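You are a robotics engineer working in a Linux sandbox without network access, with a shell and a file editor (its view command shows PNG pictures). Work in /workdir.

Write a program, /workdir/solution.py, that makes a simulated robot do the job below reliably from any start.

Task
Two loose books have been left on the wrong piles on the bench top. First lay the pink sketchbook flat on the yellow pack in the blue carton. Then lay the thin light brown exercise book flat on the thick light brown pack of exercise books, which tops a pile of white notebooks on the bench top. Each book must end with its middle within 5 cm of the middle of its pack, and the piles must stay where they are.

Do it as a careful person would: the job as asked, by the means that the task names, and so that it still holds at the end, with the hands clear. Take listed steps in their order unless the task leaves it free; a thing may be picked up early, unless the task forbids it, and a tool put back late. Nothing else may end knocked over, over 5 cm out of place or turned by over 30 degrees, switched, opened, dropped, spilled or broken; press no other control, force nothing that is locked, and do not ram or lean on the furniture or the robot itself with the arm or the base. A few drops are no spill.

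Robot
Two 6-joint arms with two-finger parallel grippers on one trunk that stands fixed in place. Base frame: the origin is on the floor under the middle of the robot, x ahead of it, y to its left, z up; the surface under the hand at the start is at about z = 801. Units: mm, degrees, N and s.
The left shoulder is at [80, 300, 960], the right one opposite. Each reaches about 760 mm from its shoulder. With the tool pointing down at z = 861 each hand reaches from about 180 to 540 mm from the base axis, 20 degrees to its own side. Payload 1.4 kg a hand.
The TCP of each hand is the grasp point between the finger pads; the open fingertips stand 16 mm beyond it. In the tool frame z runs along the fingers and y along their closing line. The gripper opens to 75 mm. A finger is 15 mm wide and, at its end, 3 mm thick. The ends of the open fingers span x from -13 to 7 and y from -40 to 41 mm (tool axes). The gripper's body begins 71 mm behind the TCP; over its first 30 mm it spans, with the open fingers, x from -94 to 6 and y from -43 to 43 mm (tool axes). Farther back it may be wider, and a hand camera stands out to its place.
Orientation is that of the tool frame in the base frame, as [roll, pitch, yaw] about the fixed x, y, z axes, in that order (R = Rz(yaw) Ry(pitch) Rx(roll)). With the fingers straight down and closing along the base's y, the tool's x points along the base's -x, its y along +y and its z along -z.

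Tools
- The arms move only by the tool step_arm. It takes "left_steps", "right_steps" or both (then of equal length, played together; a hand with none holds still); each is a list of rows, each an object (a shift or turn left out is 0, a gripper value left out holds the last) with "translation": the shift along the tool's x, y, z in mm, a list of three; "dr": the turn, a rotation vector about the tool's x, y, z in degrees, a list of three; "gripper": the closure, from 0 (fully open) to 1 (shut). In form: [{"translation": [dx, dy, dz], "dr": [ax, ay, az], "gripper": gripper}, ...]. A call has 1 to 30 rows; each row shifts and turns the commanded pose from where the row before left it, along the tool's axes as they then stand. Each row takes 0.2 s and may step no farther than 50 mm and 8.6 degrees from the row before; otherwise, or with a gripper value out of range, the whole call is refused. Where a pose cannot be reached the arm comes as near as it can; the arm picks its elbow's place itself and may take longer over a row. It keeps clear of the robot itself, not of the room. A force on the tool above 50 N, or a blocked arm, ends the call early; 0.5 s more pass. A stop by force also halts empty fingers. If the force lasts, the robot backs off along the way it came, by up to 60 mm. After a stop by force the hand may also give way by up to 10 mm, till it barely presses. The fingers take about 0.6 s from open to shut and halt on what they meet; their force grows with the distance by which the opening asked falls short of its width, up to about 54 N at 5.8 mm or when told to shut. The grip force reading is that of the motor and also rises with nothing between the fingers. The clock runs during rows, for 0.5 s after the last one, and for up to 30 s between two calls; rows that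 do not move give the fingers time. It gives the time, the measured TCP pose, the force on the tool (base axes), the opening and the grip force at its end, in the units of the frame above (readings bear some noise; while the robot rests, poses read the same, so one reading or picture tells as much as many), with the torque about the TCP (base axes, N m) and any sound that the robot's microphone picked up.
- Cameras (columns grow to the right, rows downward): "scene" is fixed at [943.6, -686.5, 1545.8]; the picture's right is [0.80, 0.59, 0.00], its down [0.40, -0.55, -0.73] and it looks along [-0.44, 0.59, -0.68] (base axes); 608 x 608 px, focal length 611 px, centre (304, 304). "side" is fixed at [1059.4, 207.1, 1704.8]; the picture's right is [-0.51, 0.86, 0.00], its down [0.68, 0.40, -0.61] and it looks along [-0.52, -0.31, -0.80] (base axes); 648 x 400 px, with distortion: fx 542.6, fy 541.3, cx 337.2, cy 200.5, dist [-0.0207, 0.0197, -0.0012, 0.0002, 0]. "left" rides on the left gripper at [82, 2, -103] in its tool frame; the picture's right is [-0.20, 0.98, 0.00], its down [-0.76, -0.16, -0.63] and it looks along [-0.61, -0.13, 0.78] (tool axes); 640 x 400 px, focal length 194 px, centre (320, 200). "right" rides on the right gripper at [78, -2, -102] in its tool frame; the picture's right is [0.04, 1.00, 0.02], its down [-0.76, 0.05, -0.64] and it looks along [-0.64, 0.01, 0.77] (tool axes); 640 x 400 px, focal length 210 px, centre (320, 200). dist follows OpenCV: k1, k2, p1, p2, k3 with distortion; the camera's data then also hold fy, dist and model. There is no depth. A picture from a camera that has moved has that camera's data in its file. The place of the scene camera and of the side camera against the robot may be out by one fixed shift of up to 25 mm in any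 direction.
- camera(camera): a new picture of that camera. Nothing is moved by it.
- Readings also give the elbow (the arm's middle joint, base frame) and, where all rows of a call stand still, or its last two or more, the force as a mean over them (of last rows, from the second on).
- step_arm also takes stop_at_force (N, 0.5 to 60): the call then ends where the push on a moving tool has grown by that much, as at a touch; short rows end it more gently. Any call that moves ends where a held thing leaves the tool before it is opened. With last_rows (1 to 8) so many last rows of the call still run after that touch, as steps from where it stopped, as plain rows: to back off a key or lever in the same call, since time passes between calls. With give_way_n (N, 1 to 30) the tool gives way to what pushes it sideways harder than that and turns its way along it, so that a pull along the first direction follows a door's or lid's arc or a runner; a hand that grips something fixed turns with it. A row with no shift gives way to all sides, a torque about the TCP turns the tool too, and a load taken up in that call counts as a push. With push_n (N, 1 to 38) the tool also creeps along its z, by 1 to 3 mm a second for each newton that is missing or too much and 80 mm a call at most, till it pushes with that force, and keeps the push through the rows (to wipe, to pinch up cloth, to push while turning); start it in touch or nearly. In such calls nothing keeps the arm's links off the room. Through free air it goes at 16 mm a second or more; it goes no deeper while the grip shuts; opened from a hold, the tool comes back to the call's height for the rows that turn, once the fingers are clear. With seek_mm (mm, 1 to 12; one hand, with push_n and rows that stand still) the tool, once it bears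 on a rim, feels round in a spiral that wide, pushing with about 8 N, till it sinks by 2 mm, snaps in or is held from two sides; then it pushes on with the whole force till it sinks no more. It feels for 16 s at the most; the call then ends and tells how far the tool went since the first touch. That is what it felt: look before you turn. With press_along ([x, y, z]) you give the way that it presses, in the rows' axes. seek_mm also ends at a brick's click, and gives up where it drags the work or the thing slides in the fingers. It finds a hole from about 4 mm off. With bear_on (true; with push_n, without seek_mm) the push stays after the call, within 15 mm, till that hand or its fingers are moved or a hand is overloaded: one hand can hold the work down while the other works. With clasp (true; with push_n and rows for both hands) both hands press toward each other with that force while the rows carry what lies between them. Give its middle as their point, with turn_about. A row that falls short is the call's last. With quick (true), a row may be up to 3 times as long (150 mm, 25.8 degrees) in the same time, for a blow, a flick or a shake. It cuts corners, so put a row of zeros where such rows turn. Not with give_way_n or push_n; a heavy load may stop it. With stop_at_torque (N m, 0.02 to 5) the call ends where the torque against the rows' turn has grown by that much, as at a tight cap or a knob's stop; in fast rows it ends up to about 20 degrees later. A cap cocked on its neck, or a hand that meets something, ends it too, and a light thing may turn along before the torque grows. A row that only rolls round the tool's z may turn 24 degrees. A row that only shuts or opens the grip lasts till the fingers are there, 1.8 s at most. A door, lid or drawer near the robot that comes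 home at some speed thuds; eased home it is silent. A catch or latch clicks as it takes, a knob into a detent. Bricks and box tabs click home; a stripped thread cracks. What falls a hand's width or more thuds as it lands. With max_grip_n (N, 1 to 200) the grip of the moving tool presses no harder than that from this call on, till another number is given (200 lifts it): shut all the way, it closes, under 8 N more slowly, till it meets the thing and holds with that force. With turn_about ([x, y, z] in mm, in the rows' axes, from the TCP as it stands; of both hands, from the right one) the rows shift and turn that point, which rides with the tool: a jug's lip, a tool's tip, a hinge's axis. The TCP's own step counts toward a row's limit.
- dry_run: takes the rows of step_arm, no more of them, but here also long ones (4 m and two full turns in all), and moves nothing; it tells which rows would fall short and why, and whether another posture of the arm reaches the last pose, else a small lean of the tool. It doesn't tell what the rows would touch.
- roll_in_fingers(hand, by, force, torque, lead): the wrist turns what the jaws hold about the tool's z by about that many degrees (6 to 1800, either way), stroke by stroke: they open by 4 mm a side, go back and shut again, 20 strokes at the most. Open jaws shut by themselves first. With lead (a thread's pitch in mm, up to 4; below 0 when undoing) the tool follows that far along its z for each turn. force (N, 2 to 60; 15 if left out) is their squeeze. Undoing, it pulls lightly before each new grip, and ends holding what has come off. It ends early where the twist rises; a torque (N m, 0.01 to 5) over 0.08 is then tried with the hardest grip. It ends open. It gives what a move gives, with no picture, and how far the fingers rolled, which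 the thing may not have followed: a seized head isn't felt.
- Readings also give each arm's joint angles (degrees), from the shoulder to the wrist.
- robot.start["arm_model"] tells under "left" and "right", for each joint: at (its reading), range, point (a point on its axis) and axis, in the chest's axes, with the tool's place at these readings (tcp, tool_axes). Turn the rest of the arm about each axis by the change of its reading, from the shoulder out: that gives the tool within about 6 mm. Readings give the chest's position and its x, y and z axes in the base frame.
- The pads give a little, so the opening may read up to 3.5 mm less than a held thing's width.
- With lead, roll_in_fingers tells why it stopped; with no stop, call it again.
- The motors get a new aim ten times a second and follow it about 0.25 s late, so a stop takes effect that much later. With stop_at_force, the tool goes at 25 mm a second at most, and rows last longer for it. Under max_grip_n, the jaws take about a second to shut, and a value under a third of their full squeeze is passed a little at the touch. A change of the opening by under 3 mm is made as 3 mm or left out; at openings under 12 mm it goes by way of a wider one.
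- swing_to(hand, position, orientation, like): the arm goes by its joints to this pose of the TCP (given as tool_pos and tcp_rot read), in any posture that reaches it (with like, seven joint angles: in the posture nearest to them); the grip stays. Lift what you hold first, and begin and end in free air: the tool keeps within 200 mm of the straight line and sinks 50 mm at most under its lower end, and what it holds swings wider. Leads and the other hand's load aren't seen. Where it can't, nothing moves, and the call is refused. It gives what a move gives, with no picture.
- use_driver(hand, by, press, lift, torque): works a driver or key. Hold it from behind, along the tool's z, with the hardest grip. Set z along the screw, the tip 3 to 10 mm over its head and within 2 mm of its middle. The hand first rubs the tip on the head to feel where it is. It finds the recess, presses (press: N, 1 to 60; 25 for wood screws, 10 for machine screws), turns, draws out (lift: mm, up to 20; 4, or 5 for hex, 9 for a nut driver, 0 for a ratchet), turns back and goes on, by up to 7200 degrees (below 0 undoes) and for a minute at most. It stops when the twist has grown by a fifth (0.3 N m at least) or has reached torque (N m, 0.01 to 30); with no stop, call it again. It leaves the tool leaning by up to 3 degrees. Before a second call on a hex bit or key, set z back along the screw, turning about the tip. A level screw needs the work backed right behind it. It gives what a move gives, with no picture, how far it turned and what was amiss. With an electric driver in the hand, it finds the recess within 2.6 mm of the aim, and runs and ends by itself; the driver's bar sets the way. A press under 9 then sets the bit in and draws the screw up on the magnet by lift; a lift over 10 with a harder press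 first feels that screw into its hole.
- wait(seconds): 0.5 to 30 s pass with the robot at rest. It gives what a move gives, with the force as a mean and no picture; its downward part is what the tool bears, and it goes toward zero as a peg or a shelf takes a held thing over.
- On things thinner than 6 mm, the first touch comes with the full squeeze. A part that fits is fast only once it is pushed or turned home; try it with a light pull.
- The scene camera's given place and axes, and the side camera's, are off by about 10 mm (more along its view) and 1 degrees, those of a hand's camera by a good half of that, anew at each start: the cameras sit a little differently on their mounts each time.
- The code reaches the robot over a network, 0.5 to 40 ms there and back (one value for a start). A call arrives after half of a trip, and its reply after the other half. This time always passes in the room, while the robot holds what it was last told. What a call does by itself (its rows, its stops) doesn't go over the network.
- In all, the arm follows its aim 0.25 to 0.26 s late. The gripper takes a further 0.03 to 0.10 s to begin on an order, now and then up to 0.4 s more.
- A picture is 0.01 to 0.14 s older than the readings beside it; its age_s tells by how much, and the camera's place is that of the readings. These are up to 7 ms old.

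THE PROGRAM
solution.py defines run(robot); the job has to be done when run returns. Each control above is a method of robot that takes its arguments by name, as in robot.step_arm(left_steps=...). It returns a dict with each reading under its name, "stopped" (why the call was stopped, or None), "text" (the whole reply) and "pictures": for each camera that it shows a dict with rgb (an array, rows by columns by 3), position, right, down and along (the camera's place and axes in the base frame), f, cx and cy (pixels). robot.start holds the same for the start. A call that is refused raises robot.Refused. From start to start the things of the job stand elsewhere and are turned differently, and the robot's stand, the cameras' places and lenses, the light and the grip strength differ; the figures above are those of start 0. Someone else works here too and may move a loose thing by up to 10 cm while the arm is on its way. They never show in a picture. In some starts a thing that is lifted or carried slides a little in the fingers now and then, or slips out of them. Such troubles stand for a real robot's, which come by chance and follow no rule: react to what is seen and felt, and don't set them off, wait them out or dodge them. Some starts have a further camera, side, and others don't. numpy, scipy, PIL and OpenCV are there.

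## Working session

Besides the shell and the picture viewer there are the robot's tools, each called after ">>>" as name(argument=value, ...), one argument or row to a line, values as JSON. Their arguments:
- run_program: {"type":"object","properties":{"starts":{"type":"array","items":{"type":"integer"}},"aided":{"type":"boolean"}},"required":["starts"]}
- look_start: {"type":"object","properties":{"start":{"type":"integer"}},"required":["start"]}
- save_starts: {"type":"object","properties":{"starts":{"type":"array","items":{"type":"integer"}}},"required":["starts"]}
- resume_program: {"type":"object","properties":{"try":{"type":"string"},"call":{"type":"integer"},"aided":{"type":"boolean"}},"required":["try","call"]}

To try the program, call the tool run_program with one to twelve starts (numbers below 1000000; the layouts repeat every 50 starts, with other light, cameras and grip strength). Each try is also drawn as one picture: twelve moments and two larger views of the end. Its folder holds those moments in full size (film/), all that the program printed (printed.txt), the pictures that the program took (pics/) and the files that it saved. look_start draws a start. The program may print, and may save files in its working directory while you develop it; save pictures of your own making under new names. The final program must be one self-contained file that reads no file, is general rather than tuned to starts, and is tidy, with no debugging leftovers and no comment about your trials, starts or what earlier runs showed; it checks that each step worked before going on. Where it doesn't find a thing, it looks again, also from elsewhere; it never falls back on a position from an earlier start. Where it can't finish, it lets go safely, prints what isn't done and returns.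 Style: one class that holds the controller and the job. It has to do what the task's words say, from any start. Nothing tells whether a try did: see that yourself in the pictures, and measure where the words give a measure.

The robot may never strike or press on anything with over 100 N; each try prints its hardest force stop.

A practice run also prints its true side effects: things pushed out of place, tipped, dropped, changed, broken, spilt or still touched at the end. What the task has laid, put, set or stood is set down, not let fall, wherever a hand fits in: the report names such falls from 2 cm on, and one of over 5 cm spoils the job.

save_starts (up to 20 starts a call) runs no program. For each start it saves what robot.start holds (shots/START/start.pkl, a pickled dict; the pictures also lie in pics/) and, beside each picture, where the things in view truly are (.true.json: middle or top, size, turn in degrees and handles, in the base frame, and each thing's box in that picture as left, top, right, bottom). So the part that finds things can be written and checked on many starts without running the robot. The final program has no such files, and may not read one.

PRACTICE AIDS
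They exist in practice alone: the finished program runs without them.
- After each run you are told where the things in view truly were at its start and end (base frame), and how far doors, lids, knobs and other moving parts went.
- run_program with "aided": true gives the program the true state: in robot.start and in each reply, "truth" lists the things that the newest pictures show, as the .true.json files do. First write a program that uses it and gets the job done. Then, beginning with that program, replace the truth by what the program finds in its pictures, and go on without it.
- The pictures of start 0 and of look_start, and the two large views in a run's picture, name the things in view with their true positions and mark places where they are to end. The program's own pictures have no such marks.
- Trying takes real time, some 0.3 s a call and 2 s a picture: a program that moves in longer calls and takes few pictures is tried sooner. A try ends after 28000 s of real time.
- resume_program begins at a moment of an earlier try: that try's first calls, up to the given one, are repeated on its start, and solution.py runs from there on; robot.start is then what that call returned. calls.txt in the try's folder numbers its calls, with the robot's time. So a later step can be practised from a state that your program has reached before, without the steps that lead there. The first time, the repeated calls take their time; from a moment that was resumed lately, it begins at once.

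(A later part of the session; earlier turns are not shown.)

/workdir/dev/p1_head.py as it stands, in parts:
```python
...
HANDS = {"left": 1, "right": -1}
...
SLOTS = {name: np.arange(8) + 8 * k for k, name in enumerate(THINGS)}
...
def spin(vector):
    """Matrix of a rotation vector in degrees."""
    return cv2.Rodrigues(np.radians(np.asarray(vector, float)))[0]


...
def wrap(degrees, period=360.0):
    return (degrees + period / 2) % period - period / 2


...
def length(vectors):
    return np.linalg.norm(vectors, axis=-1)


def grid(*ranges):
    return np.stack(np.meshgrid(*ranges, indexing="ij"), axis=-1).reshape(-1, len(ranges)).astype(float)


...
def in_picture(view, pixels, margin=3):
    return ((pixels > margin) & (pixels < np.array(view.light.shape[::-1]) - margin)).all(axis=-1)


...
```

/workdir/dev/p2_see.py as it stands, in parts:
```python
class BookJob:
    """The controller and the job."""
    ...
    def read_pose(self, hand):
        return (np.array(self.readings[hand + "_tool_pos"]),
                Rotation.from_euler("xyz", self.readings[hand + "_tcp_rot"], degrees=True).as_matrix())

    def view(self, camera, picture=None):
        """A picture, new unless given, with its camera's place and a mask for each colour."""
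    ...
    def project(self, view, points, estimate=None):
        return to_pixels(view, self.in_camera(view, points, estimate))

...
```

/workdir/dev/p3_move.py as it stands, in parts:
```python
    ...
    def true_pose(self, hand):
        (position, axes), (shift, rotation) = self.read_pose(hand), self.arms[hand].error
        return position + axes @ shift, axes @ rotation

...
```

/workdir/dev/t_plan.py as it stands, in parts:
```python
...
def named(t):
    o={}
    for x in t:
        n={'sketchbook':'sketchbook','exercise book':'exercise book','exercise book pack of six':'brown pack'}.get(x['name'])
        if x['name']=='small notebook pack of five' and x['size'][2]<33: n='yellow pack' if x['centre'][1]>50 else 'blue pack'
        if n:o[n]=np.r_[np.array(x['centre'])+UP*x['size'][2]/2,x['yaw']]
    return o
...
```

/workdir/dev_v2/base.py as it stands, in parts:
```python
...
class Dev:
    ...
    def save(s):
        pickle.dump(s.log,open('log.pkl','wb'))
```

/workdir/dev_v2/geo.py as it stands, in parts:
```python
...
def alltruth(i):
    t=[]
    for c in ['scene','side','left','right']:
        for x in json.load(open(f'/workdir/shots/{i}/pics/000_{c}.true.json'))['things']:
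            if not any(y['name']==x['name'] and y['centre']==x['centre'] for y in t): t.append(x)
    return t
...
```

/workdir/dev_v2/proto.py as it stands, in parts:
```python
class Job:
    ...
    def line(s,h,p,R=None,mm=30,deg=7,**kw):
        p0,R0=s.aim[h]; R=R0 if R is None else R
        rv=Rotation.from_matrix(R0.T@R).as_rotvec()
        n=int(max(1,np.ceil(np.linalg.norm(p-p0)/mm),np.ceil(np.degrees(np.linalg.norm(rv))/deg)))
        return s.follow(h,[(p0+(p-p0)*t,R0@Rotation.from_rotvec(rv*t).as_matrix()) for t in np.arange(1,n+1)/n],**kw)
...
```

```bash
cd /workdir/dev && cat p2_see.py
```

```text
class BookJob:
    """The controller and the job."""

    def __init__(self, robot):
        self.robot = robot
        self.readings = robot.start
        self.fixed_cameras = [name for name in ("scene", "side") if name in robot.start["pictures"]]
        self.estimate = np.zeros(sum(len(slots) for slots in SLOTS.values()))
        self.covariance = np.eye(len(self.estimate))
        for camera in self.fixed_cameras:
            self.assume(camera, np.zeros(6), FIXED_CAMERA_DOUBT)
        self.aligned = set()
        self.seen = {}
        self.held = self.pinched = None
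        self.grey = {}
        self.arms = {hand: SimpleNamespace(mount=np.zeros(3), error=(np.zeros(3), np.eye(3)), gap=FULL_GAP)
                     for hand in HANDS}
        for hand in HANDS:
            self.restart_from_readings(hand)

    # ---- the estimate ----

    def assume(self, name, values, doubt):
        """Set the leading values of a thing or camera and forget what was known of them."""
        slots = SLOTS[name][:len(values)]
        self.estimate[slots] = values
        self.covariance[slots, :] = 0
        self.covariance[:, slots] = 0
        self.covariance[slots, slots] = np.square(doubt)

    def box(self, name, estimate=None):
        values = (self.estimate if estimate is None else estimate)[SLOTS[name]]
        return SimpleNamespace(top=values[:3], yaw=values[3], size=values[6:], thickness=THINGS[name].size[2],
                               axes=spin((*values[4:6], 0)) @ turn("z", values[3]))

    def pack_under(self, book):
        box = self.box(book)
        for name in PACKS:
            pack = self.box(name)
            if (name in self.seen and book != self.held and beyond_rim(pack, box.top) < 0
                    and abs(box.top[2] - box.thickness - pack.top[2]) < 14):
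                return name
        return None

    # ---- seeing ----

    def read_pose(self, hand):
        return (np.array(self.readings[hand + "_tool_pos"]),
                Rotation.from_euler("xyz", self.readings[hand + "_tcp_rot"], degrees=True).as_matrix())

    def view(self, camera, picture=None):
        """A picture, new unless given, with its camera's place and a mask for each colour."""
        picture = picture or self.robot.camera(camera=camera)["pictures"][camera]
        rgb, focal = picture["rgb"], np.array([picture["f"], picture.get("fy", picture["f"])])
        if "dist" in picture:
            lens = np.array([[focal[0], 0, picture["cx"]], [0, focal[1], picture["cy"]], [0, 0, 1]])
            rgb = cv2.undistort(rgb, lens, np.asarray(picture["dist"], float))
        rgb = rgb.astype(np.float32)
        smooth = cv2.GaussianBlur(rgb, (0, 0), 1.0)
        light = smooth.mean(axis=2)
        chroma = np.log(smooth[..., ::2] + 4) - np.log(smooth[..., 1:2] + 4)
        if camera not in self.grey:
            plain = (light > 0.8 * np.median(light)) & (np.abs(chroma).max(axis=2) < 0.3)
            self.grey[camera] = np.median(chroma[plain], axis=0)
        chroma -= self.grey[camera]
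        hue, saturation = np.degrees(np.arctan2(chroma[..., 1], chroma[..., 0])), length(chroma)
        lit = light > 0.35 * np.percentile(light, 95)
        masks = {colour: lit & (hue > low) & (hue < high) & (saturation > pale) & (saturation < deep)
                 for colour, (low, high, pale, deep) in COLOURS.items()}
        axes = np.array([picture["right"], picture["down"], picture["along"]], float).T
        pivot = position = np.array(picture["position"], float)
        if camera in HANDS:
            pivot, position = self.read_pose(camera)[0], position + axes @ self.arms[camera].mount
        return SimpleNamespace(camera=camera, rgb=cv2.GaussianBlur(rgb, (0, 0), 0.7), light=light, masks=masks,
                               faces={}, position=position, pivot=pivot, axes=axes, focal=focal,
                               centre=np.array([picture["cx"], picture["cy"]]))

    def calibrate_mount(self, hand, views):
        """Find where the hand's camera truly sits from the outline of the open fingers; the last view is current."""
        last, (position, axes) = views[-1], self.read_pose(hand)
        points, normals = [], []
        for side in (1, -1):
            outline = (position + (OPEN_FINGER_OUTLINE * (1, side, 1)) @ axes.T - last.position) @ last.axes
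            pixels = to_pixels(last, outline)
            for k, (dx, dy) in enumerate(np.diff(pixels, axis=0)):
                for share in np.linspace(0.1, 0.9, 6):
                    points.append(outline[k] + share * (outline[k + 1] - outline[k]))
                    normals.append(side * np.array([dy, -dx]) / math.hypot(dx, dy))
        best = np.zeros(3)
        for step, reach in ((1.5, 2.5), (0.3, 1.5)):
            steps = np.arange(-9, 10) * step
            shifts = best + grid(steps, steps, 1.8 * steps)
            pixels, across = to_pixels(last, np.array(points) - shifts[:, None]), reach * np.array(normals)
            contrast = sum(np.tanh(2 * np.log((sample(view.light, pixels + across) + 8)
                                              / (sample(view.light, pixels - across) + 8))) for view in views)
            best = shifts[contrast.mean(axis=1).argmax()]
        self.arms[hand].mount = best
        last.position = last.position + last.axes @ best

    def in_camera(self, view, points, estimate=None):
        error = (self.estimate if estimate is None else estimate)[SLOTS[view.camera]]
        return ((points - view.pivot - error[:3]) @ spin(error[3:]) + view.pivot - view.position) @ view.axes

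    def project(self, view, points, estimate=None):
        return to_pixels(view, self.in_camera(view, points, estimate))

    def face_mask(self, view, name):
        """Pixels with the thing's colour and the brightness of its top, which leaves out its darker sides."""
        if name not in view.faces:
            mask = view.masks[THINGS[name].colour]
            region = mask
            if name in self.seen:
                box = self.box(name)
                spots = grid(np.linspace(-0.5, 0.5, 25), np.linspace(-0.5, 0.5, 25)) * box.size
                pixels = self.project(view, on_face(box, spots))
                columns, rows = pixels[in_picture(view, pixels)].astype(int).T
                hits = mask[rows, columns]
                if hits.sum() > 25:
                    region = rows[hits], columns[hits]
            floor = 0.74 * np.percentile(view.light[region], 70) if mask.any() else 0
            view.faces[name] = (mask & (view.light > floor)).astype(np.float32)
        return view.faces[name]

    def align(self, view):
        """Turn a camera roughly so that the known things fall on their colours."""
        spots, normals = rim_points(10)
        rims = []
        for name in self.seen:
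            box = self.box(name)
            rings = [self.in_camera(view, on_face(box, spots * box.size + offset * normals)) for offset in (-10, 10)]
            rims.append((cv2.blur(self.face_mask(view, name), (5, 5)), rings))
        best, widest = np.zeros(3), 10.0 if view.camera in HANDS else 4.5
        for reach in (widest, widest / 5):
            steps = np.linspace(-reach, reach, 15)
            spins = best + grid(steps, steps, 0.7 * steps[1::3])
            matrices = Rotation.from_rotvec(spins, degrees=True).as_matrix()
            score = -2 * (length(spins) / widest) ** 2
            for mask, rings in rims:
                inner, outer = (to_pixels(view, ring @ matrices) for ring in rings)
                score += ((sample(mask, inner) - sample(mask, outer)) * in_picture(view, outer)).sum(axis=1)
            best = spins[score.argmax()]
        slots = SLOTS[view.camera]
        before = spin(self.estimate[slots[3:]])
        after = before @ spin(view.axes @ best)
        self.estimate[slots[:3]] += (before - after) @ (view.position - view.pivot)
        self.estimate[slots[3:]] = spin_between(np.eye(3), after)
        self.aligned.add(view.camera)
        view.faces.clear()

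    def behind(self, view, points, names):
        """Which of the points lie in line with one of these things, as the camera sees them."""
        error = self.estimate[SLOTS[view.camera]]
        eye = view.pivot + error[:3] + spin(error[3:]) @ (view.position - view.pivot)
        hidden = np.zeros(points.shape[:-1], bool)
        for box in map(self.box, names):
            source, rays = (eye - box.top) @ box.axes, (points - eye) @ box.axes
            for depth in (0, box.thickness):
                hits = source[:2] - rays[..., :2] * (source[2] + depth) / rays[..., 2:]
                hidden |= (np.abs(hits) < box.size / 2 + 5).all(axis=-1)
        return hidden

    def search(self, name, views, origin, normal=UP, reach=700.0):
        """The place in a plane where the thing's outline fits its colour best, and the fit (0 to 1) there and at
        the place known so far."""
        cell, thing = 4.0, THINGS[name]
        low, high = np.clip([origin[:2] - reach, origin[:2] + reach], *BENCH_AREA)
        flat = np.dstack(np.meshgrid(*(np.arange(a, b + cell, cell) + cell / 2 for a, b in zip(low, high))))

        def height(places):
            return origin[2] - (places - origin[:2]) @ normal[:2] / normal[2]

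        points = np.dstack([flat, height(flat)])
        others = [other for other in self.seen if other != name]
        screens = [other for other in others if other in GOALS or THINGS[other].colour == thing.colour]
        colour, unsure = np.zeros(flat.shape[:2], np.float32), np.ones(flat.shape[:2], np.float32)
        for view in views:
            pixels = self.project(view, points)
            hidden = self.behind(view, points, screens) | ~in_picture(view, pixels)
            colour = np.maximum(colour, sample(self.face_mask(view, name), pixels) * ~hidden)
            unsure *= np.maximum(sample(view.masks[thing.colour].astype(np.float32), pixels), hidden)
        inside = np.maximum(colour, 0.6 * unsure)
        spots, normals = rim_points(12)
        rim = spots * thing.size[:2]
        inner, outer = np.vstack([rim - 6 * normals, 0.6 * rim[::3]]), rim + 6 * normals

        def mean(image, ring, places):
            turned = np.exp(1j * np.radians(places[:, 2:])) * (ring @ (1, 1j))
            return sample(image, (np.dstack([turned.real, turned.imag]) + places[:, None, :2] - low) / cell).mean(axis=1)

        def fit(places, evidence=0.15):
            return ((mean(inside, inner, places) - 0.6 * mean(colour, outer, places))
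                    * (mean(colour, inner, places) >= evidence))

        known = fit(self.estimate[None, SLOTS[name][[0, 1, 3]]], 0.0)[0]
        near = cv2.blur(inside, (31, 31)) * (cv2.blur(colour, (51, 51)) > 0.04)
        for other in others:
            if name in PACKS and other in PACKS:
                near[beyond_rim(self.box(other), points) < 60] = 0
        middles = flat[::3, ::3][near[::3, ::3] >= max(0.75 * near.max(), 0.2)][:800]
        if not len(middles):
            return None, 0.0, known
        places = np.vstack([np.c_[middles, np.full(len(middles), yaw)] for yaw in range(0, 180, 6)])
        steps = np.arange(-6, 7, 2)
        places = (places[np.argsort(-fit(places))[:8], None] + grid(steps, steps, steps / 2)).reshape(-1, 3)
        fits = fit(places)
        best = places[fits.argmax()]
        return np.array([*best[:2], height(best[:2]), best[2]]), fits.max(), known

    def relocate(self, views, names=THINGS):
        """Find things that are not known yet, or that lie elsewhere than thought; tell whether there were any."""
        changed = False
        for name in names:
            thing, box = THINGS[name], self.box(name)
            if name in self.seen:
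                place, fit, known = self.search(name, views, box.top, box.axes[:, 2], 260.0)
                if fit > max(0.55, known + 0.12):
                    self.assume(name, place, (30, 30, 8, 15))
                    changed = True
            else:
                benches = [self.box(other).top[2] - THINGS[other].height for other in self.seen] or [ROUGH_BENCH_Z]
                place, fit, _ = self.search(name, views, np.r_[BENCH_AREA.mean(axis=0), np.median(benches) + thing.height])
                if fit > 0.5:
                    self.assume(name, (*place, 0, 0, *thing.size[:2]), (60, 60, 20, 20, 0.2, 0.2, 1.5, 1.5))
                    self.seen[name] = 0.0
                    changed = True
        for view in views:
            view.faces.clear()
        return changed

    def find_edges(self, view, name, reach):
        """Points of the thing's top edges within `reach` pixels of where they are expected."""
        box, (spots, normals) = self.box(name), rim_points(16)
        rim = spots * box.size
        pixels = self.project(view, on_face(box, rim))
        along = self.project(view, on_face(box, rim + normals[:, ::-1] * (-1, 1))) - pixels
        outward = self.project(view, on_face(box, rim + normals)) - pixels
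        across = along[:, ::-1] * (-1, 1) / (length(along)[:, None] + 1e-9)
        across *= np.sign((across * outward).sum(axis=1))[:, None]
        usable = in_picture(view, pixels, 6)
        usable &= ~self.behind(view, on_face(box, rim - 5 * normals), (GOALS.keys() & self.seen) - {name})
        offsets = np.arange(-reach - 6, reach + 6.1, 0.5)
        lines = pixels[:, None] + offsets[:, None] * across[:, None]
        face = sample(self.face_mask(view, name), lines)
        slope = length(np.gradient(sample(view.rgb, lines), axis=1))
        before, after = np.roll(slope, 1, axis=1), np.roll(slope, -1, axis=1)
        step = np.mean([np.roll(face, k, axis=1) - np.roll(face, -k, axis=1) for k in range(3, 9)], axis=0)
        peaks = (slope >= before) & (slope > after) & (slope > 1.5) & (step > 0.55) & (np.abs(offsets) <= reach)
        merit = np.where(peaks & in_picture(view, lines), 2 + step - 0.3 * np.abs(offsets) / reach, 0)
        rows = np.flatnonzero(usable & merit.any(axis=1))
        at = rows, merit[rows].argmax(axis=1)
        found = offsets[at[1]] + 0.25 * (before[at] - after[at]) / (before[at] + after[at] - 2 * slope[at])
        return SimpleNamespace(view=view, name=name, rows=rows, spots=spots[rows], across=across[rows],
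                               pixels=pixels[rows] + found[:, None] * across[rows])

    def edge_misses(self, edges, estimate):
        box = self.box(edges.name, estimate)
        expected = self.project(edges.view, on_face(box, edges.spots * box.size), estimate)
        return ((edges.pixels - expected) * edges.across).sum(axis=1)

    def refine(self, views, prior):
        """Fit things and cameras to the edges in the views, and return the covariance that results."""
        stiffness = np.linalg.inv(self.covariance)
        nudges = 0.01 * np.eye(len(prior))
        for reach in (14, 10, 7, 5, 4, 3):
            matrix, vector = stiffness.copy(), stiffness @ (prior - self.estimate)
            agreeing = {name: set() for name in self.seen}
            for view, name in itertools.product(views, agreeing):
                edges = self.find_edges(view, name, reach)
                if len(edges.rows) < 4:
                    continue
                slots = np.r_[SLOTS[name], SLOTS[view.camera]]
                misses = self.edge_misses(edges, self.estimate)
                slopes = np.array([misses - self.edge_misses(edges, self.estimate + nudges[k]) for k in slots]) / 0.01
                weighted = slopes * 0.5 / (1 + (misses / (0.4 * reach)) ** 2) ** 2
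                matrix[np.ix_(slots, slots)] += weighted @ slopes.T
                vector[slots] += weighted @ misses
                agreeing[name].update(edges.rows[np.abs(misses) < 1.5])
            for book in GOALS:
                pack = book in agreeing and self.pack_under(book)
                if pack:
                    link = (nudges[SLOTS[book][2]] - nudges[SLOTS[pack][2]]) / 0.01
                    matrix += np.outer(link, link)
                    vector += link * (THINGS[book].size[2] - link @ self.estimate)
            self.estimate += np.linalg.solve(matrix, vector)
        self.seen.update({name: len(rows) / 64 for name, rows in agreeing.items()})
        return np.linalg.inv(matrix)

    def update(self, views):
        """Bring the estimate up to date with these views. `seen` then tells the share of each outline they show."""
        for name in self.seen:
            slots = SLOTS[name][[0, 1, 3]]
            self.covariance[slots, slots] += np.square((8, 8, 4) if name in GOALS else (2, 2, 1))
        for view in views:
            if view.camera in HANDS:
                self.assume(view.camera, np.zeros(6), HAND_DOUBT)
                self.aligned.discard(view.camera)
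        cameras = np.concatenate([SLOTS[view.camera] for view in views])
        camera_prior = self.estimate[cameras]
        trusted = [view for view in views if view.camera in self.aligned]
        if trusted:
            self.relocate(trusted, GOALS)
        for view in views:
            if len(self.seen) < 2:
                self.relocate([view])
        for view in views:
            if view.camera not in self.aligned:
                self.align(view)
        for final in (False, False, True):
            prior = self.estimate.copy()
            prior[cameras] = camera_prior
            covariance = self.refine(views, prior)
            if final or not self.relocate(views):
                break
        self.covariance = covariance

    def look(self, hand):
        """Look with the hand's camera and the fixed ones, and learn where the hand truly is."""
        self.update([self.view(camera) for camera in (*self.fixed_cameras, hand)])
        error, axes = self.estimate[SLOTS[hand]], self.read_pose(hand)[1]
        self.arms[hand].error = error[:3] @ axes, axes.T @ spin(error[3:]) @ axes
```

```bash
cd /workdir/dev && cat harness.py; cat t_hand.py; cat t_plan.py; cat t_cover.py
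```

```text
def run(robot):
    import sys,pickle,traceback
    real=sys.stdout;sys.stdout=open('out.txt','w',buffering=1)
    np.set_printoptions(precision=1,suppress=True,linewidth=250)
    LOG=[];T={};BRIEF=[]
    def note(r):
        for x in r.get('truth') or []:
            n={'sketchbook':'sketchbook','exercise book':'exercise book','exercise book pack of six':'brown pack'}.get(x['name'])
            if x['name']=='small notebook pack of five' and x['size'][2]<33: n='yellow pack' if x['centre'][1]>50 else 'blue pack'
            if n:
                new=np.r_[np.array(x['centre'])+UP*x['size'][2]/2,x['yaw'],x['tilt']]
                if n not in T or np.abs(new-T[n]).max()>=2: print('      T',n,new);T[n]=new
    class R:
        start=robot.start;Refused=robot.Refused
        def __getattr__(s,k):
            def f(**kw):
                r=getattr(robot,k)(**kw);LOG.append((k,kw,r));note(r)
                if r.get('stopped'):print('STOPPED',r['stopped']);BRIEF.append('STOP')
                for kk in r:
                    if 'sound' in kk or 'heard' in kk:print('SOUND',r[kk])
                return r
            return f
    if NOSIDE: R.start=dict(robot.start,pictures={k:v for k,v in robot.start['pictures'].items() if k!='side'})
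    note(robot.start);LOG.append(('start',{},R.start))
    j=BookJob(R())
    def wrapm(name,after=None,before=None):
        f=getattr(j,name,None)
        if not f:return
        def g(*a,**k):
            if before:before(*a,**k)
            r=f(*a,**k)
            if after:after(r,*a,**k)
            return r
        setattr(j,name,g)
    def drv(r,h,path,*a,**k):
        w=arm_pose(h,j.arms[h].joints);p=j.read_pose(h);e=j.arms[h].error
        who=[f.name+str(f.lineno) for f in traceback.extract_stack() if f.name not in('g','drv','run')][-2:]
        print(f"  #{len(LOG)-1}",*who,h[0],'tip',p[0]+p[1]@e[0]+p[1]@e[1]@FINGERTIP,'err',p[0]-w[0],'dq',arm_joints(h,p)-j.arms[h].joints,'gap',j.readings[h+'_finger_gap'])
    def upd(r,views):
        LOG.append(('state',[v.camera for v in views],dict(estimate=j.estimate.copy(),seen=dict(j.seen),held=j.held,mount={h:j.arms[h].mount for h in HANDS})))
        print('UPDATE',len(LOG)-1,[v.camera for v in views],' '.join(f"{n[:2]}{(np.r_[j.box(n).top,j.box(n).yaw] if n not in T else np.r_[j.box(n).top-T[n][:3],wrap(j.box(n).yaw-T[n][3],90)]).round().astype(int)}{j.seen[n]:.1f}" for n in j.seen),j.estimate[SLOTS[views[-1].camera]])
    def preupd(views):
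        LOG.append(('pre',[v.camera for v in views],dict(estimate=j.estimate.copy(),covariance=j.covariance.copy(),seen=dict(j.seen),held=j.held,aligned=set(j.aligned),grey=dict(j.grey))))
    def pg(g,b,*a):
        print('PLAN',b,g and {k:(np.round(v,1) if k!='hand' else v) for k,v in vars(g).items() if k not in('stroke','lay','floor','droop')})
    def act(n):
        def f(b,*a,**k):
            n=='pinch' and pg(a[0],b);print('ACT',n,b,(a[0].hand,a[0].shift,a[0].down[0],round(bearing(a[0].down[1][:,2])),round(slope_of(a[0].down[1][:,2])),a[0].place.top,round(a[0].place.yaw)) if n=='push' else '');BRIEF.append(n+':'+str(b)[:2])
        return f
    wrapm('drive',drv);wrapm('update',upd,preupd);wrapm('look_at_grasp',lambda r,b,g,**k:print('GRASP',g.spot,round(wrap(g.angle)),np.degrees(g.droop)))
    for n in('push','pinch','lay'):wrapm(n,None,act(n))
    try: j.run()
    except Exception: traceback.print_exc(file=sys.stdout);BRIEF.append('EXCEPTION')
    finally:
        pickle.dump(LOG,open('log.pkl','wb'));sys.stdout=real
        print(*BRIEF,[round(j.distance_from_goal(b)) if np.isfinite(j.distance_from_goal(b)) else None for b in GOALS])
from t_plan import *
P=[]
for i in range(40):
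    j=make(i)
    for h in HANDS:
        p,a=j.read_pose(h);P.append((np.array(j.robot.start['pictures'][h]['position'])-p)@a)
print(np.min(P,0),np.max(P,0))
ims=[]
for run,idx,hand in(('016_start64',42,'left'),('016_start66',42,'right')):
    L=pickle.load(open(f'/workdir/runs/{run}/log.pkl','rb'));j=BookJob(SimpleNamespace(start=L[0][2]));j.estimate=L[idx][2]['estimate'];print(L[idx][2]['mount'])
    j.readings=[r for k,_,r in L[:idx] if k=='step_arm'][-1]
    e,a=j.estimate[SLOTS[hand]],j.read_pose(hand)[1];j.arms[hand].error=e[:3]@a,a.T@spin(e[3:])@a
    pts=hand_points(j.true_pose(hand),72)
    for k,kw,r in L[idx-5:idx]:
        if k=='camera' and kw['camera']!=hand:
            v=j.view(kw['camera'],r['pictures'][kw['camera']]);px=j.project(v,pts);c=px.mean(0);R=95 if v.camera=='side' else 115;s=380/R
            im=cv2.warpAffine(v.rgb,np.array([[s,0,-(c[0]-R-.5)*s],[0,s,-(c[1]-R-.5)*s]]),(760,760),flags=cv2.INTER_CUBIC)
            im=np.ascontiguousarray((255*(im.clip(0,255)/255)**.6).astype('uint8')[...,::-1])
            for p in (px-c+R)*s: cv2.circle(im,(int(p[0]),int(p[1])),2,(0,0,255),-1)
            ims.append(im)
cv2.imwrite('m.png',np.vstack([np.hstack(ims[:2]),np.hstack(ims[2:])]))
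import sys,time,pickle,json
exec(''.join(open(f).read() for f in ('p1_head.py','p2_see.py','p3_move.py','p4_plan.py')))
from geo import alltruth,mont
np.set_printoptions(precision=0,suppress=True,linewidth=220)
def named(t):
    o={}
    for x in t:
        n={'sketchbook':'sketchbook','exercise book':'exercise book','exercise book pack of six':'brown pack'}.get(x['name'])
        if x['name']=='small notebook pack of five' and x['size'][2]<33: n='yellow pack' if x['centre'][1]>50 else 'blue pack'
        if n:o[n]=np.r_[np.array(x['centre'])+UP*x['size'][2]/2,x['yaw']]
    return o
def make(i):
    s=pickle.load(open(f'/workdir/shots/{i}/start.pkl','rb'));T=named(alltruth(i))
    j=BookJob(SimpleNamespace(start=s))
    for n in T: j.estimate[SLOTS[n]]=np.r_[T[n],0,0,THINGS[n].size[:2]];j.seen[n]=1
    return j
def desc(j,book):
    t0=time.time();b=j.box(book);g=j.plan_grasp(book,b);d=''
    s=None if g and g.cost<70 else j.plan_push(book)
    if s and (not g or g.cost>s.cost):
        d=f"[{g.cost if g else -1:.0f}>{s.cost:.0f} {s.hand[0]} {bearing(s.shift):.0f}/{length(s.shift)-PUSH_RUN_UP:.0f} sk{wrap(bearing(s.down[1][:,2])-bearing(s.shift)+90,180):.0f} p{slope_of(s.down[1][:,2]):.0f} r{s.place.yaw-b.yaw:.0f}] "
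        b=s.place;g=j.plan_grasp(book,b)
    t=time.time()-t0
    if not g: return f'NONE {t:.1f}s',None
    L=g.lay
    d+=f"{g.cost:.0f} {g.hand[0]}{'+-'[g.roll*HANDS[g.hand]<0]} {g.spot.astype(int)} hd{wrap(b.yaw+g.angle):.0f} lv{g.spot@towards(g.angle+90)[:2]:.0f} p{g.pitch} lay{bearing(L.shut[1][:,2]):.0f}/{slope_of(L.shut[1][:,2]):.0f} o{length(level(L.place[:3]-j.box(GOALS[book]).top)):.0f}"
    return d+f' {t:.0f}s',L
if __name__=='__main__':
  for i in (map(int,sys.argv[1:]) if sys.argv[1:] else range(40)):
    j=make(i);b=j.box('brown pack');oh=bearing(j.box('sketchbook').top-b.top)
    d,L=desc(j,'sketchbook')
    j.estimate[SLOTS['sketchbook'][:4]]=L.place[:4] if L else (*(j.box('yellow pack').top+9*UP),0)
    print(i,b.top[:2].astype(int),f'oh{oh:.0f}',d,'|',desc(j,'exercise book')[0])
from t_plan import *
import multiprocessing as mp
def gap(a,b): return min(beyond_rim(a,on_face(b,np.vstack([CORNERS,rim_points(20)[0]])*b.size)).min(),beyond_rim(b,on_face(a,CORNERS*a.size)).min())
def one(a):
    i,k=a;j=make(i);rng=np.random.default_rng(i*100+k)
    oh=-75+110*(k+rng.random())/N;oh+=70*(oh>-20)
    b=j.box('brown pack');s=j.box('sketchbook');d=oh-bearing(s.top-b.top)
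    j.estimate[SLOTS['sketchbook'][:3]]=b.top+turn('z',d)@(s.top-b.top)
    for n in('sketchbook','brown pack'): j.estimate[SLOTS[n][3]]+=d
    dy=-18*(math.sin(math.radians(oh))-math.sin(math.radians(oh-d)))
    for n in('sketchbook','brown pack'): j.estimate[SLOTS[n][1]]+=dy
    s,e,y=map(j.box,('sketchbook','exercise book','yellow pack'))
    if gap(s,e)<28 or gap(s,y)<22: return i,round(oh),0,0,'0'
    r,L=desc(j,'sketchbook')
    return i,round(oh),b.top[:2].astype(int),(j.box('yellow pack').top-b.top)[:2].astype(int),r
N=int(sys.argv[1])
with mp.Pool(2) as p: R=p.map(one,[(i,k) for i in range(40) for k in range(N)],chunksize=2)
import re
cs=[]
for r in R:
    m=re.match(r'\[-?\d+>(\d+)|(\d+)',r[4]);c=int(m.group(1) or m.group(2)) if m else 999;cs.append(c)
    if c>95:print(*r)
print(len(R),cs.count(0),np.percentile(cs,[10,50,75,90]))
```

```bash
cd /workdir/dev && cat > t_hull.py <<'EOF'
from t_plan import *
import glob
xs=np.arange(-130,131,3);ys=np.arange(-90,91,3);zs=np.arange(-230,31,3)
V=grid(xs,ys,zs);hit=np.zeros(len(V));n=np.zeros(len(V));cnt=0
for f in sorted(glob.glob('/workdir/runs/016_*/log.pkl')):
    L=pickle.load(open(f,'rb'));j=BookJob(SimpleNamespace(start=L[0][2]))
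    for idx,(k,cams,st) in enumerate(L):
        if k!='state' or len(cams)<2 or cams[-1] not in HANDS or cams[-2] in HANDS: continue
        hand=cams[-1]
        if L[idx-2][0]!='camera' or L[idx-2][1]['camera']!=hand: continue
        j.estimate=st['estimate'];j.readings=[r for k,_,r in L[:idx] if k=='step_arm'][-1]
        if j.readings[hand+'_finger_gap']<70: continue
        e,a=j.estimate[SLOTS[hand]],j.read_pose(hand)[1];j.arms[hand].error=e[:3]@a,a.T@spin(e[3:])@a
        p=j.true_pose(hand);pts=p[0]+V@p[1].T
        for k,kw,r in L[idx-5:idx]:
            if k=='camera' and kw['camera']!=hand:
                v=j.view(kw['camera'],r['pictures'][kw['camera']]);px=j.project(v,pts);ok=in_picture(v,px)
                c,r_=px[ok].astype(int).T
                dark=v.light<0.45*np.percentile(v.light,90)
                hit[ok]+=dark[r_,c];n[ok]+=1;cnt+=1
print(cnt)
F=(hit/np.maximum(n,1)).reshape(len(xs),len(ys),len(zs));np.save('hull.npy',F)
ims=[]
for z in (4,-11,-20,-29,-38,-44,-50,-56,-62,-68,-74,-80,-89,-98,-110,-125,-140,-170):
    k=int((z+230)/3);im=cv2.resize((F[:,:,k].T.clip(0.6,1)-.6)/.4*255,None,fx=3,fy=3,interpolation=cv2.INTER_NEAREST).astype('uint8');im=cv2.applyColorMap(im,cv2.COLORMAP_JET)
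    for x in(-100,-50,0,50,100):cv2.line(im,(x+131,0),(x+131,200),(128,128,128))
    for y in(-50,0,50):cv2.line(im,(0,y+91),(300,y+91),(128,128,128))
    cv2.putText(im,str(z),(3,15),0,.5,(255,255,255));ims.append(im)
cv2.imwrite('m.png',np.vstack([np.hstack(ims[i:i+6]) for i in range(0,18,6)]))
EOF
time python3 t_hull.py
```

```text
46
real	0m4.515s
user	0m7.070s
sys	0m0.371s
```

View /workdir/dev/m.png

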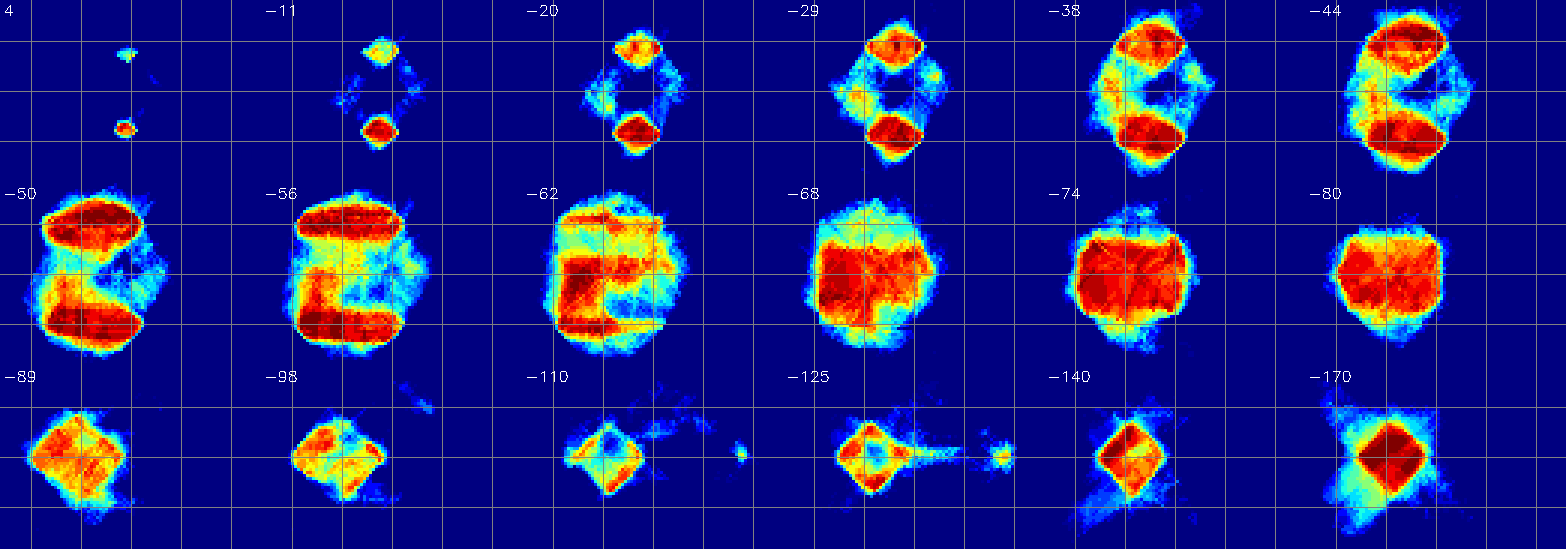

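```bash
cd /workdir/dev && cat > t_carton.py <<'EOF'
from t_plan import *
np.set_printoptions(precision=0,suppress=True,linewidth=220)
for i in range(40):
    t=alltruth(i);T=named(t)
    if i==0:
        for x in t:print(x['name'],x['centre'],x['size'],x['yaw'])
    c=[x for x in t if 'carton' in x['name'] or 'box' in x['name']]
    c=min(c,key=lambda x:length(np.array(x['centre'][:2])-T['yellow pack'][:2]))
    print(i,np.array(c['centre'][:2]),np.array(c['size']),round(wrap(c['yaw'],90)),'yel',T['yellow pack'][:2]-c['centre'][:2],round(wrap(T['yellow pack'][3],180)),'brown',T['brown pack'][:2]-c['centre'][:2],'blue',T['blue pack'][:2]-c['centre'][:2])
EOF
python3 t_carton.py
```

```text
sketchbook [675.0, -92.0, 916.0] [150.0, 200.0, 9.0] -164.0
small notebook pack of five [613.0, 156.0, 934.0] [150.0, 210.0, 30.0] -89.0
exercise book [663.0, -374.0, 904.0] [181.0, 186.0, 6.0] -90.0
exercise book pack of six [696.0, -133.0, 891.0] [150.0, 210.0, 40.0] -164.0
display carton [598.0, 171.0, 854.0] [193.0, 270.0, 106.0] -90.0
small notebook pack of five [613.0, 156.0, 900.0] [150.0, 210.0, 38.0] -90.0
small notebook pack of five [616.0, 156.0, 862.0] [150.0, 210.0, 38.0] -89.0Traceback (most recent call last):
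  File "/workdir/dev/t_carton.py", line 6, in <module>
    for x in t:print(x['name'],x['centre'],x['size'],x['yaw'])
                                           ~^^^^^^^^
KeyError: 'size'
```

View /workdir/start0/pics/000_scene.png

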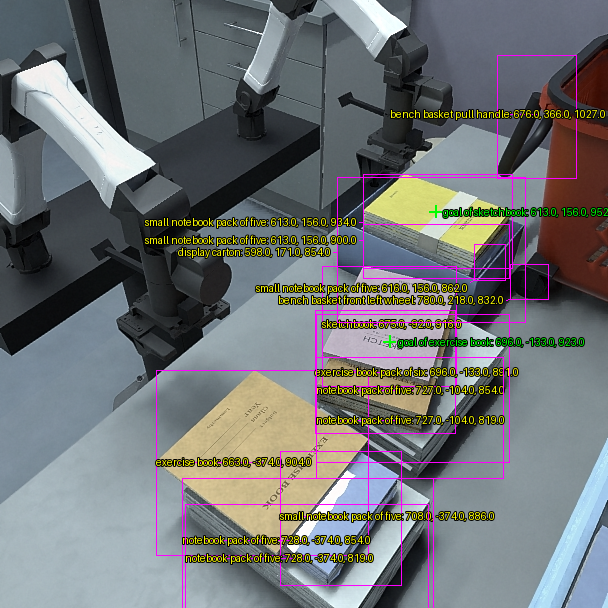

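```bash
cd /workdir/dev && sed -i '/if i==0/,+1d' t_carton.py && python3 t_carton.py
```

```text
0 [598. 171.] [193. 270. 106.] 0 yel [ 15. -15.] -89 brown [  98. -304.] blue [ 110. -545.]
1 [612. 225.] [185. 260. 102.] 0 yel [-6. -4.] -89 brown [  82. -271.] blue [ 105. -545.]
2 [620. 302.] [197. 276. 109.] -7 yel [-17.  -6.] 81 brown [  25. -303.] blue [  47. -554.]
3 [551. 262.] [192. 269. 106.] 2 yel [ 1. -2.] -88 brown [ 106. -269.] blue [ 129. -541.]
4 [600. 350.] [195. 273. 107.] -3 yel [ 1. -6.] 82 brown [  84. -244.] blue [  84. -549.]
5 [540. 425.] [189. 265. 104.] 0 yel [-1. -1.] -90 brown [ 117. -292.] blue [ 105. -546.]
6 [607. 407.] [190. 266. 104.] -4 yel [2. 1.] 81 brown [  59. -282.] blue [  70. -552.]
7 [598. 207.] [198. 277. 109.] -5 yel [-3. 13.] 84 brown [  79. -271.] blue [  60. -553.]
8 [556. 204.] [189. 265. 104.] 2 yel [-17.  -8.] -84 brown [ 117. -282.] blue [ 126. -542.]
9 [519. 267.] [199. 278. 109.] 3 yel [-12.   3.] 88 brown [  93. -250.] blue [ 137. -539.]
10 [564. 451.] [194. 272. 107.] -1 yel [ 4. 13.] 87 brown [  78. -251.] blue [ 101. -547.]
11 [571. 215.] [197. 276. 109.] -2 yel [-15.  -5.] 80 brown [  72. -288.] blue [  87. -549.]
12 [576. 235.] [193. 270. 106.] 0 yel [ 3. -7.] 85 brown [  65. -251.] blue [ 109. -545.]
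13 [515. 418.] [191. 267. 105.] 5 yel [-10.  -4.] 88 brown [ 110. -259.] blue [ 161. -532.]
14 [549. 440.] [192. 269. 106.] 7 yel [-5.  0.] 89 brown [ 103. -269.] blue [ 174. -528.]
15 [609. 121.] [194. 272. 107.] -1 yel [16. -6.] 87 brown [  86. -278.] blue [  98. -547.]
16 [581. 188.] [186. 260. 102.] 4 yel [-10.  -6.] -83 brown [  91. -242.] blue [ 149. -536.]
17 [543. 300.] [188. 263. 104.] 0 yel [3. 0.] 84 brown [  84. -255.] blue [ 108. -545.]
18 [654. 303.] [185. 259. 102.] -7 yel [9. 3.] 85 brown [  54. -287.] blue [  45. -554.]
19 [628. 262.] [196. 275. 108.] 0 yel [-4. -4.] -87 brown [  73. -283.] blue [ 111. -545.]
20 [600. 264.] [191. 267. 105.] 3 yel [-12.  11.] -88 brown [  89. -280.] blue [ 140. -538.]
21 [551. 216.] [186. 260. 102.] -1 yel [-2. -6.] 89 brown [  63. -258.] blue [  97. -548.]
22 [591. 284.] [186. 260. 102.] 5 yel [3. 2.] -86 brown [  99. -270.] blue [ 155. -534.]
23 [597. 312.] [196. 275. 108.] -3 yel [10. -6.] 83 brown [  63. -263.] blue [  80. -550.]
24 [591. 272.] [198. 277. 109.] 3 yel [0. 1.] -87 brown [  79. -297.] blue [ 134. -540.]
25 [624. 185.] [189. 264. 104.] -4 yel [ 3. -7.] 86 brown [  37. -277.] blue [  74. -551.]
26 [528. 400.] [194. 272. 107.] 3 yel [3. 0.] -89 brown [ 124. -274.] blue [ 138. -538.]
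27 [598. 411.] [195. 273. 107.] -7 yel [ -2. -15.] 84 brown [  24. -274.] blue [  45. -554.]
28 [536. 199.] [191. 268. 105.] -5 yel [-10. -10.] 82 brown [  74. -258.] blue [  57. -553.]
29 [568. 245.] [190. 266. 105.] 3 yel [-1.  4.] -80 brown [ 116. -255.] blue [ 134. -539.]
30 [602. 347.] [195. 273. 107.] 3 yel [ 6. -9.] -86 brown [ 111. -262.] blue [ 136. -540.]
31 [524. 221.] [190. 266. 105.] -6 yel [-13.  -8.] 89 brown [  41. -283.] blue [  57. -553.]
32 [549. 192.] [197. 276. 109.] -4 yel [-9.  2.] 88 brown [  72. -294.] blue [  76. -551.]
33 [417. 272.] [193. 270. 106.] 5 yel [ -3. -11.] -81 brown [ 130. -270.] blue [ 154. -534.]
34 [573. 339.] [196. 275. 108.] 0 yel [0. 9.] -87 brown [  85. -257.] blue [ 112. -545.]
35 [636. 301.] [187. 262. 103.] -7 yel [-3.  2.] 85 brown [  29. -297.] blue [  46. -554.]
36 [655. 268.] [199. 279. 110.] 4 yel [-13. -10.] -87 brown [ 127. -293.] blue [ 147. -536.]
37 [587. 352.] [198. 276. 109.] 1 yel [-5. 15.] -89 brown [  87. -276.] blue [ 123. -543.]
38 [569. 288.] [185. 259. 102.] -3 yel [4. 1.] -89 brown [  68. -269.] blue [  83. -549.]
39 [543. 208.] [188. 263. 103.] -7 yel [-7.  3.] 77 brown [  83. -278.] blue [  44. -554.]
```

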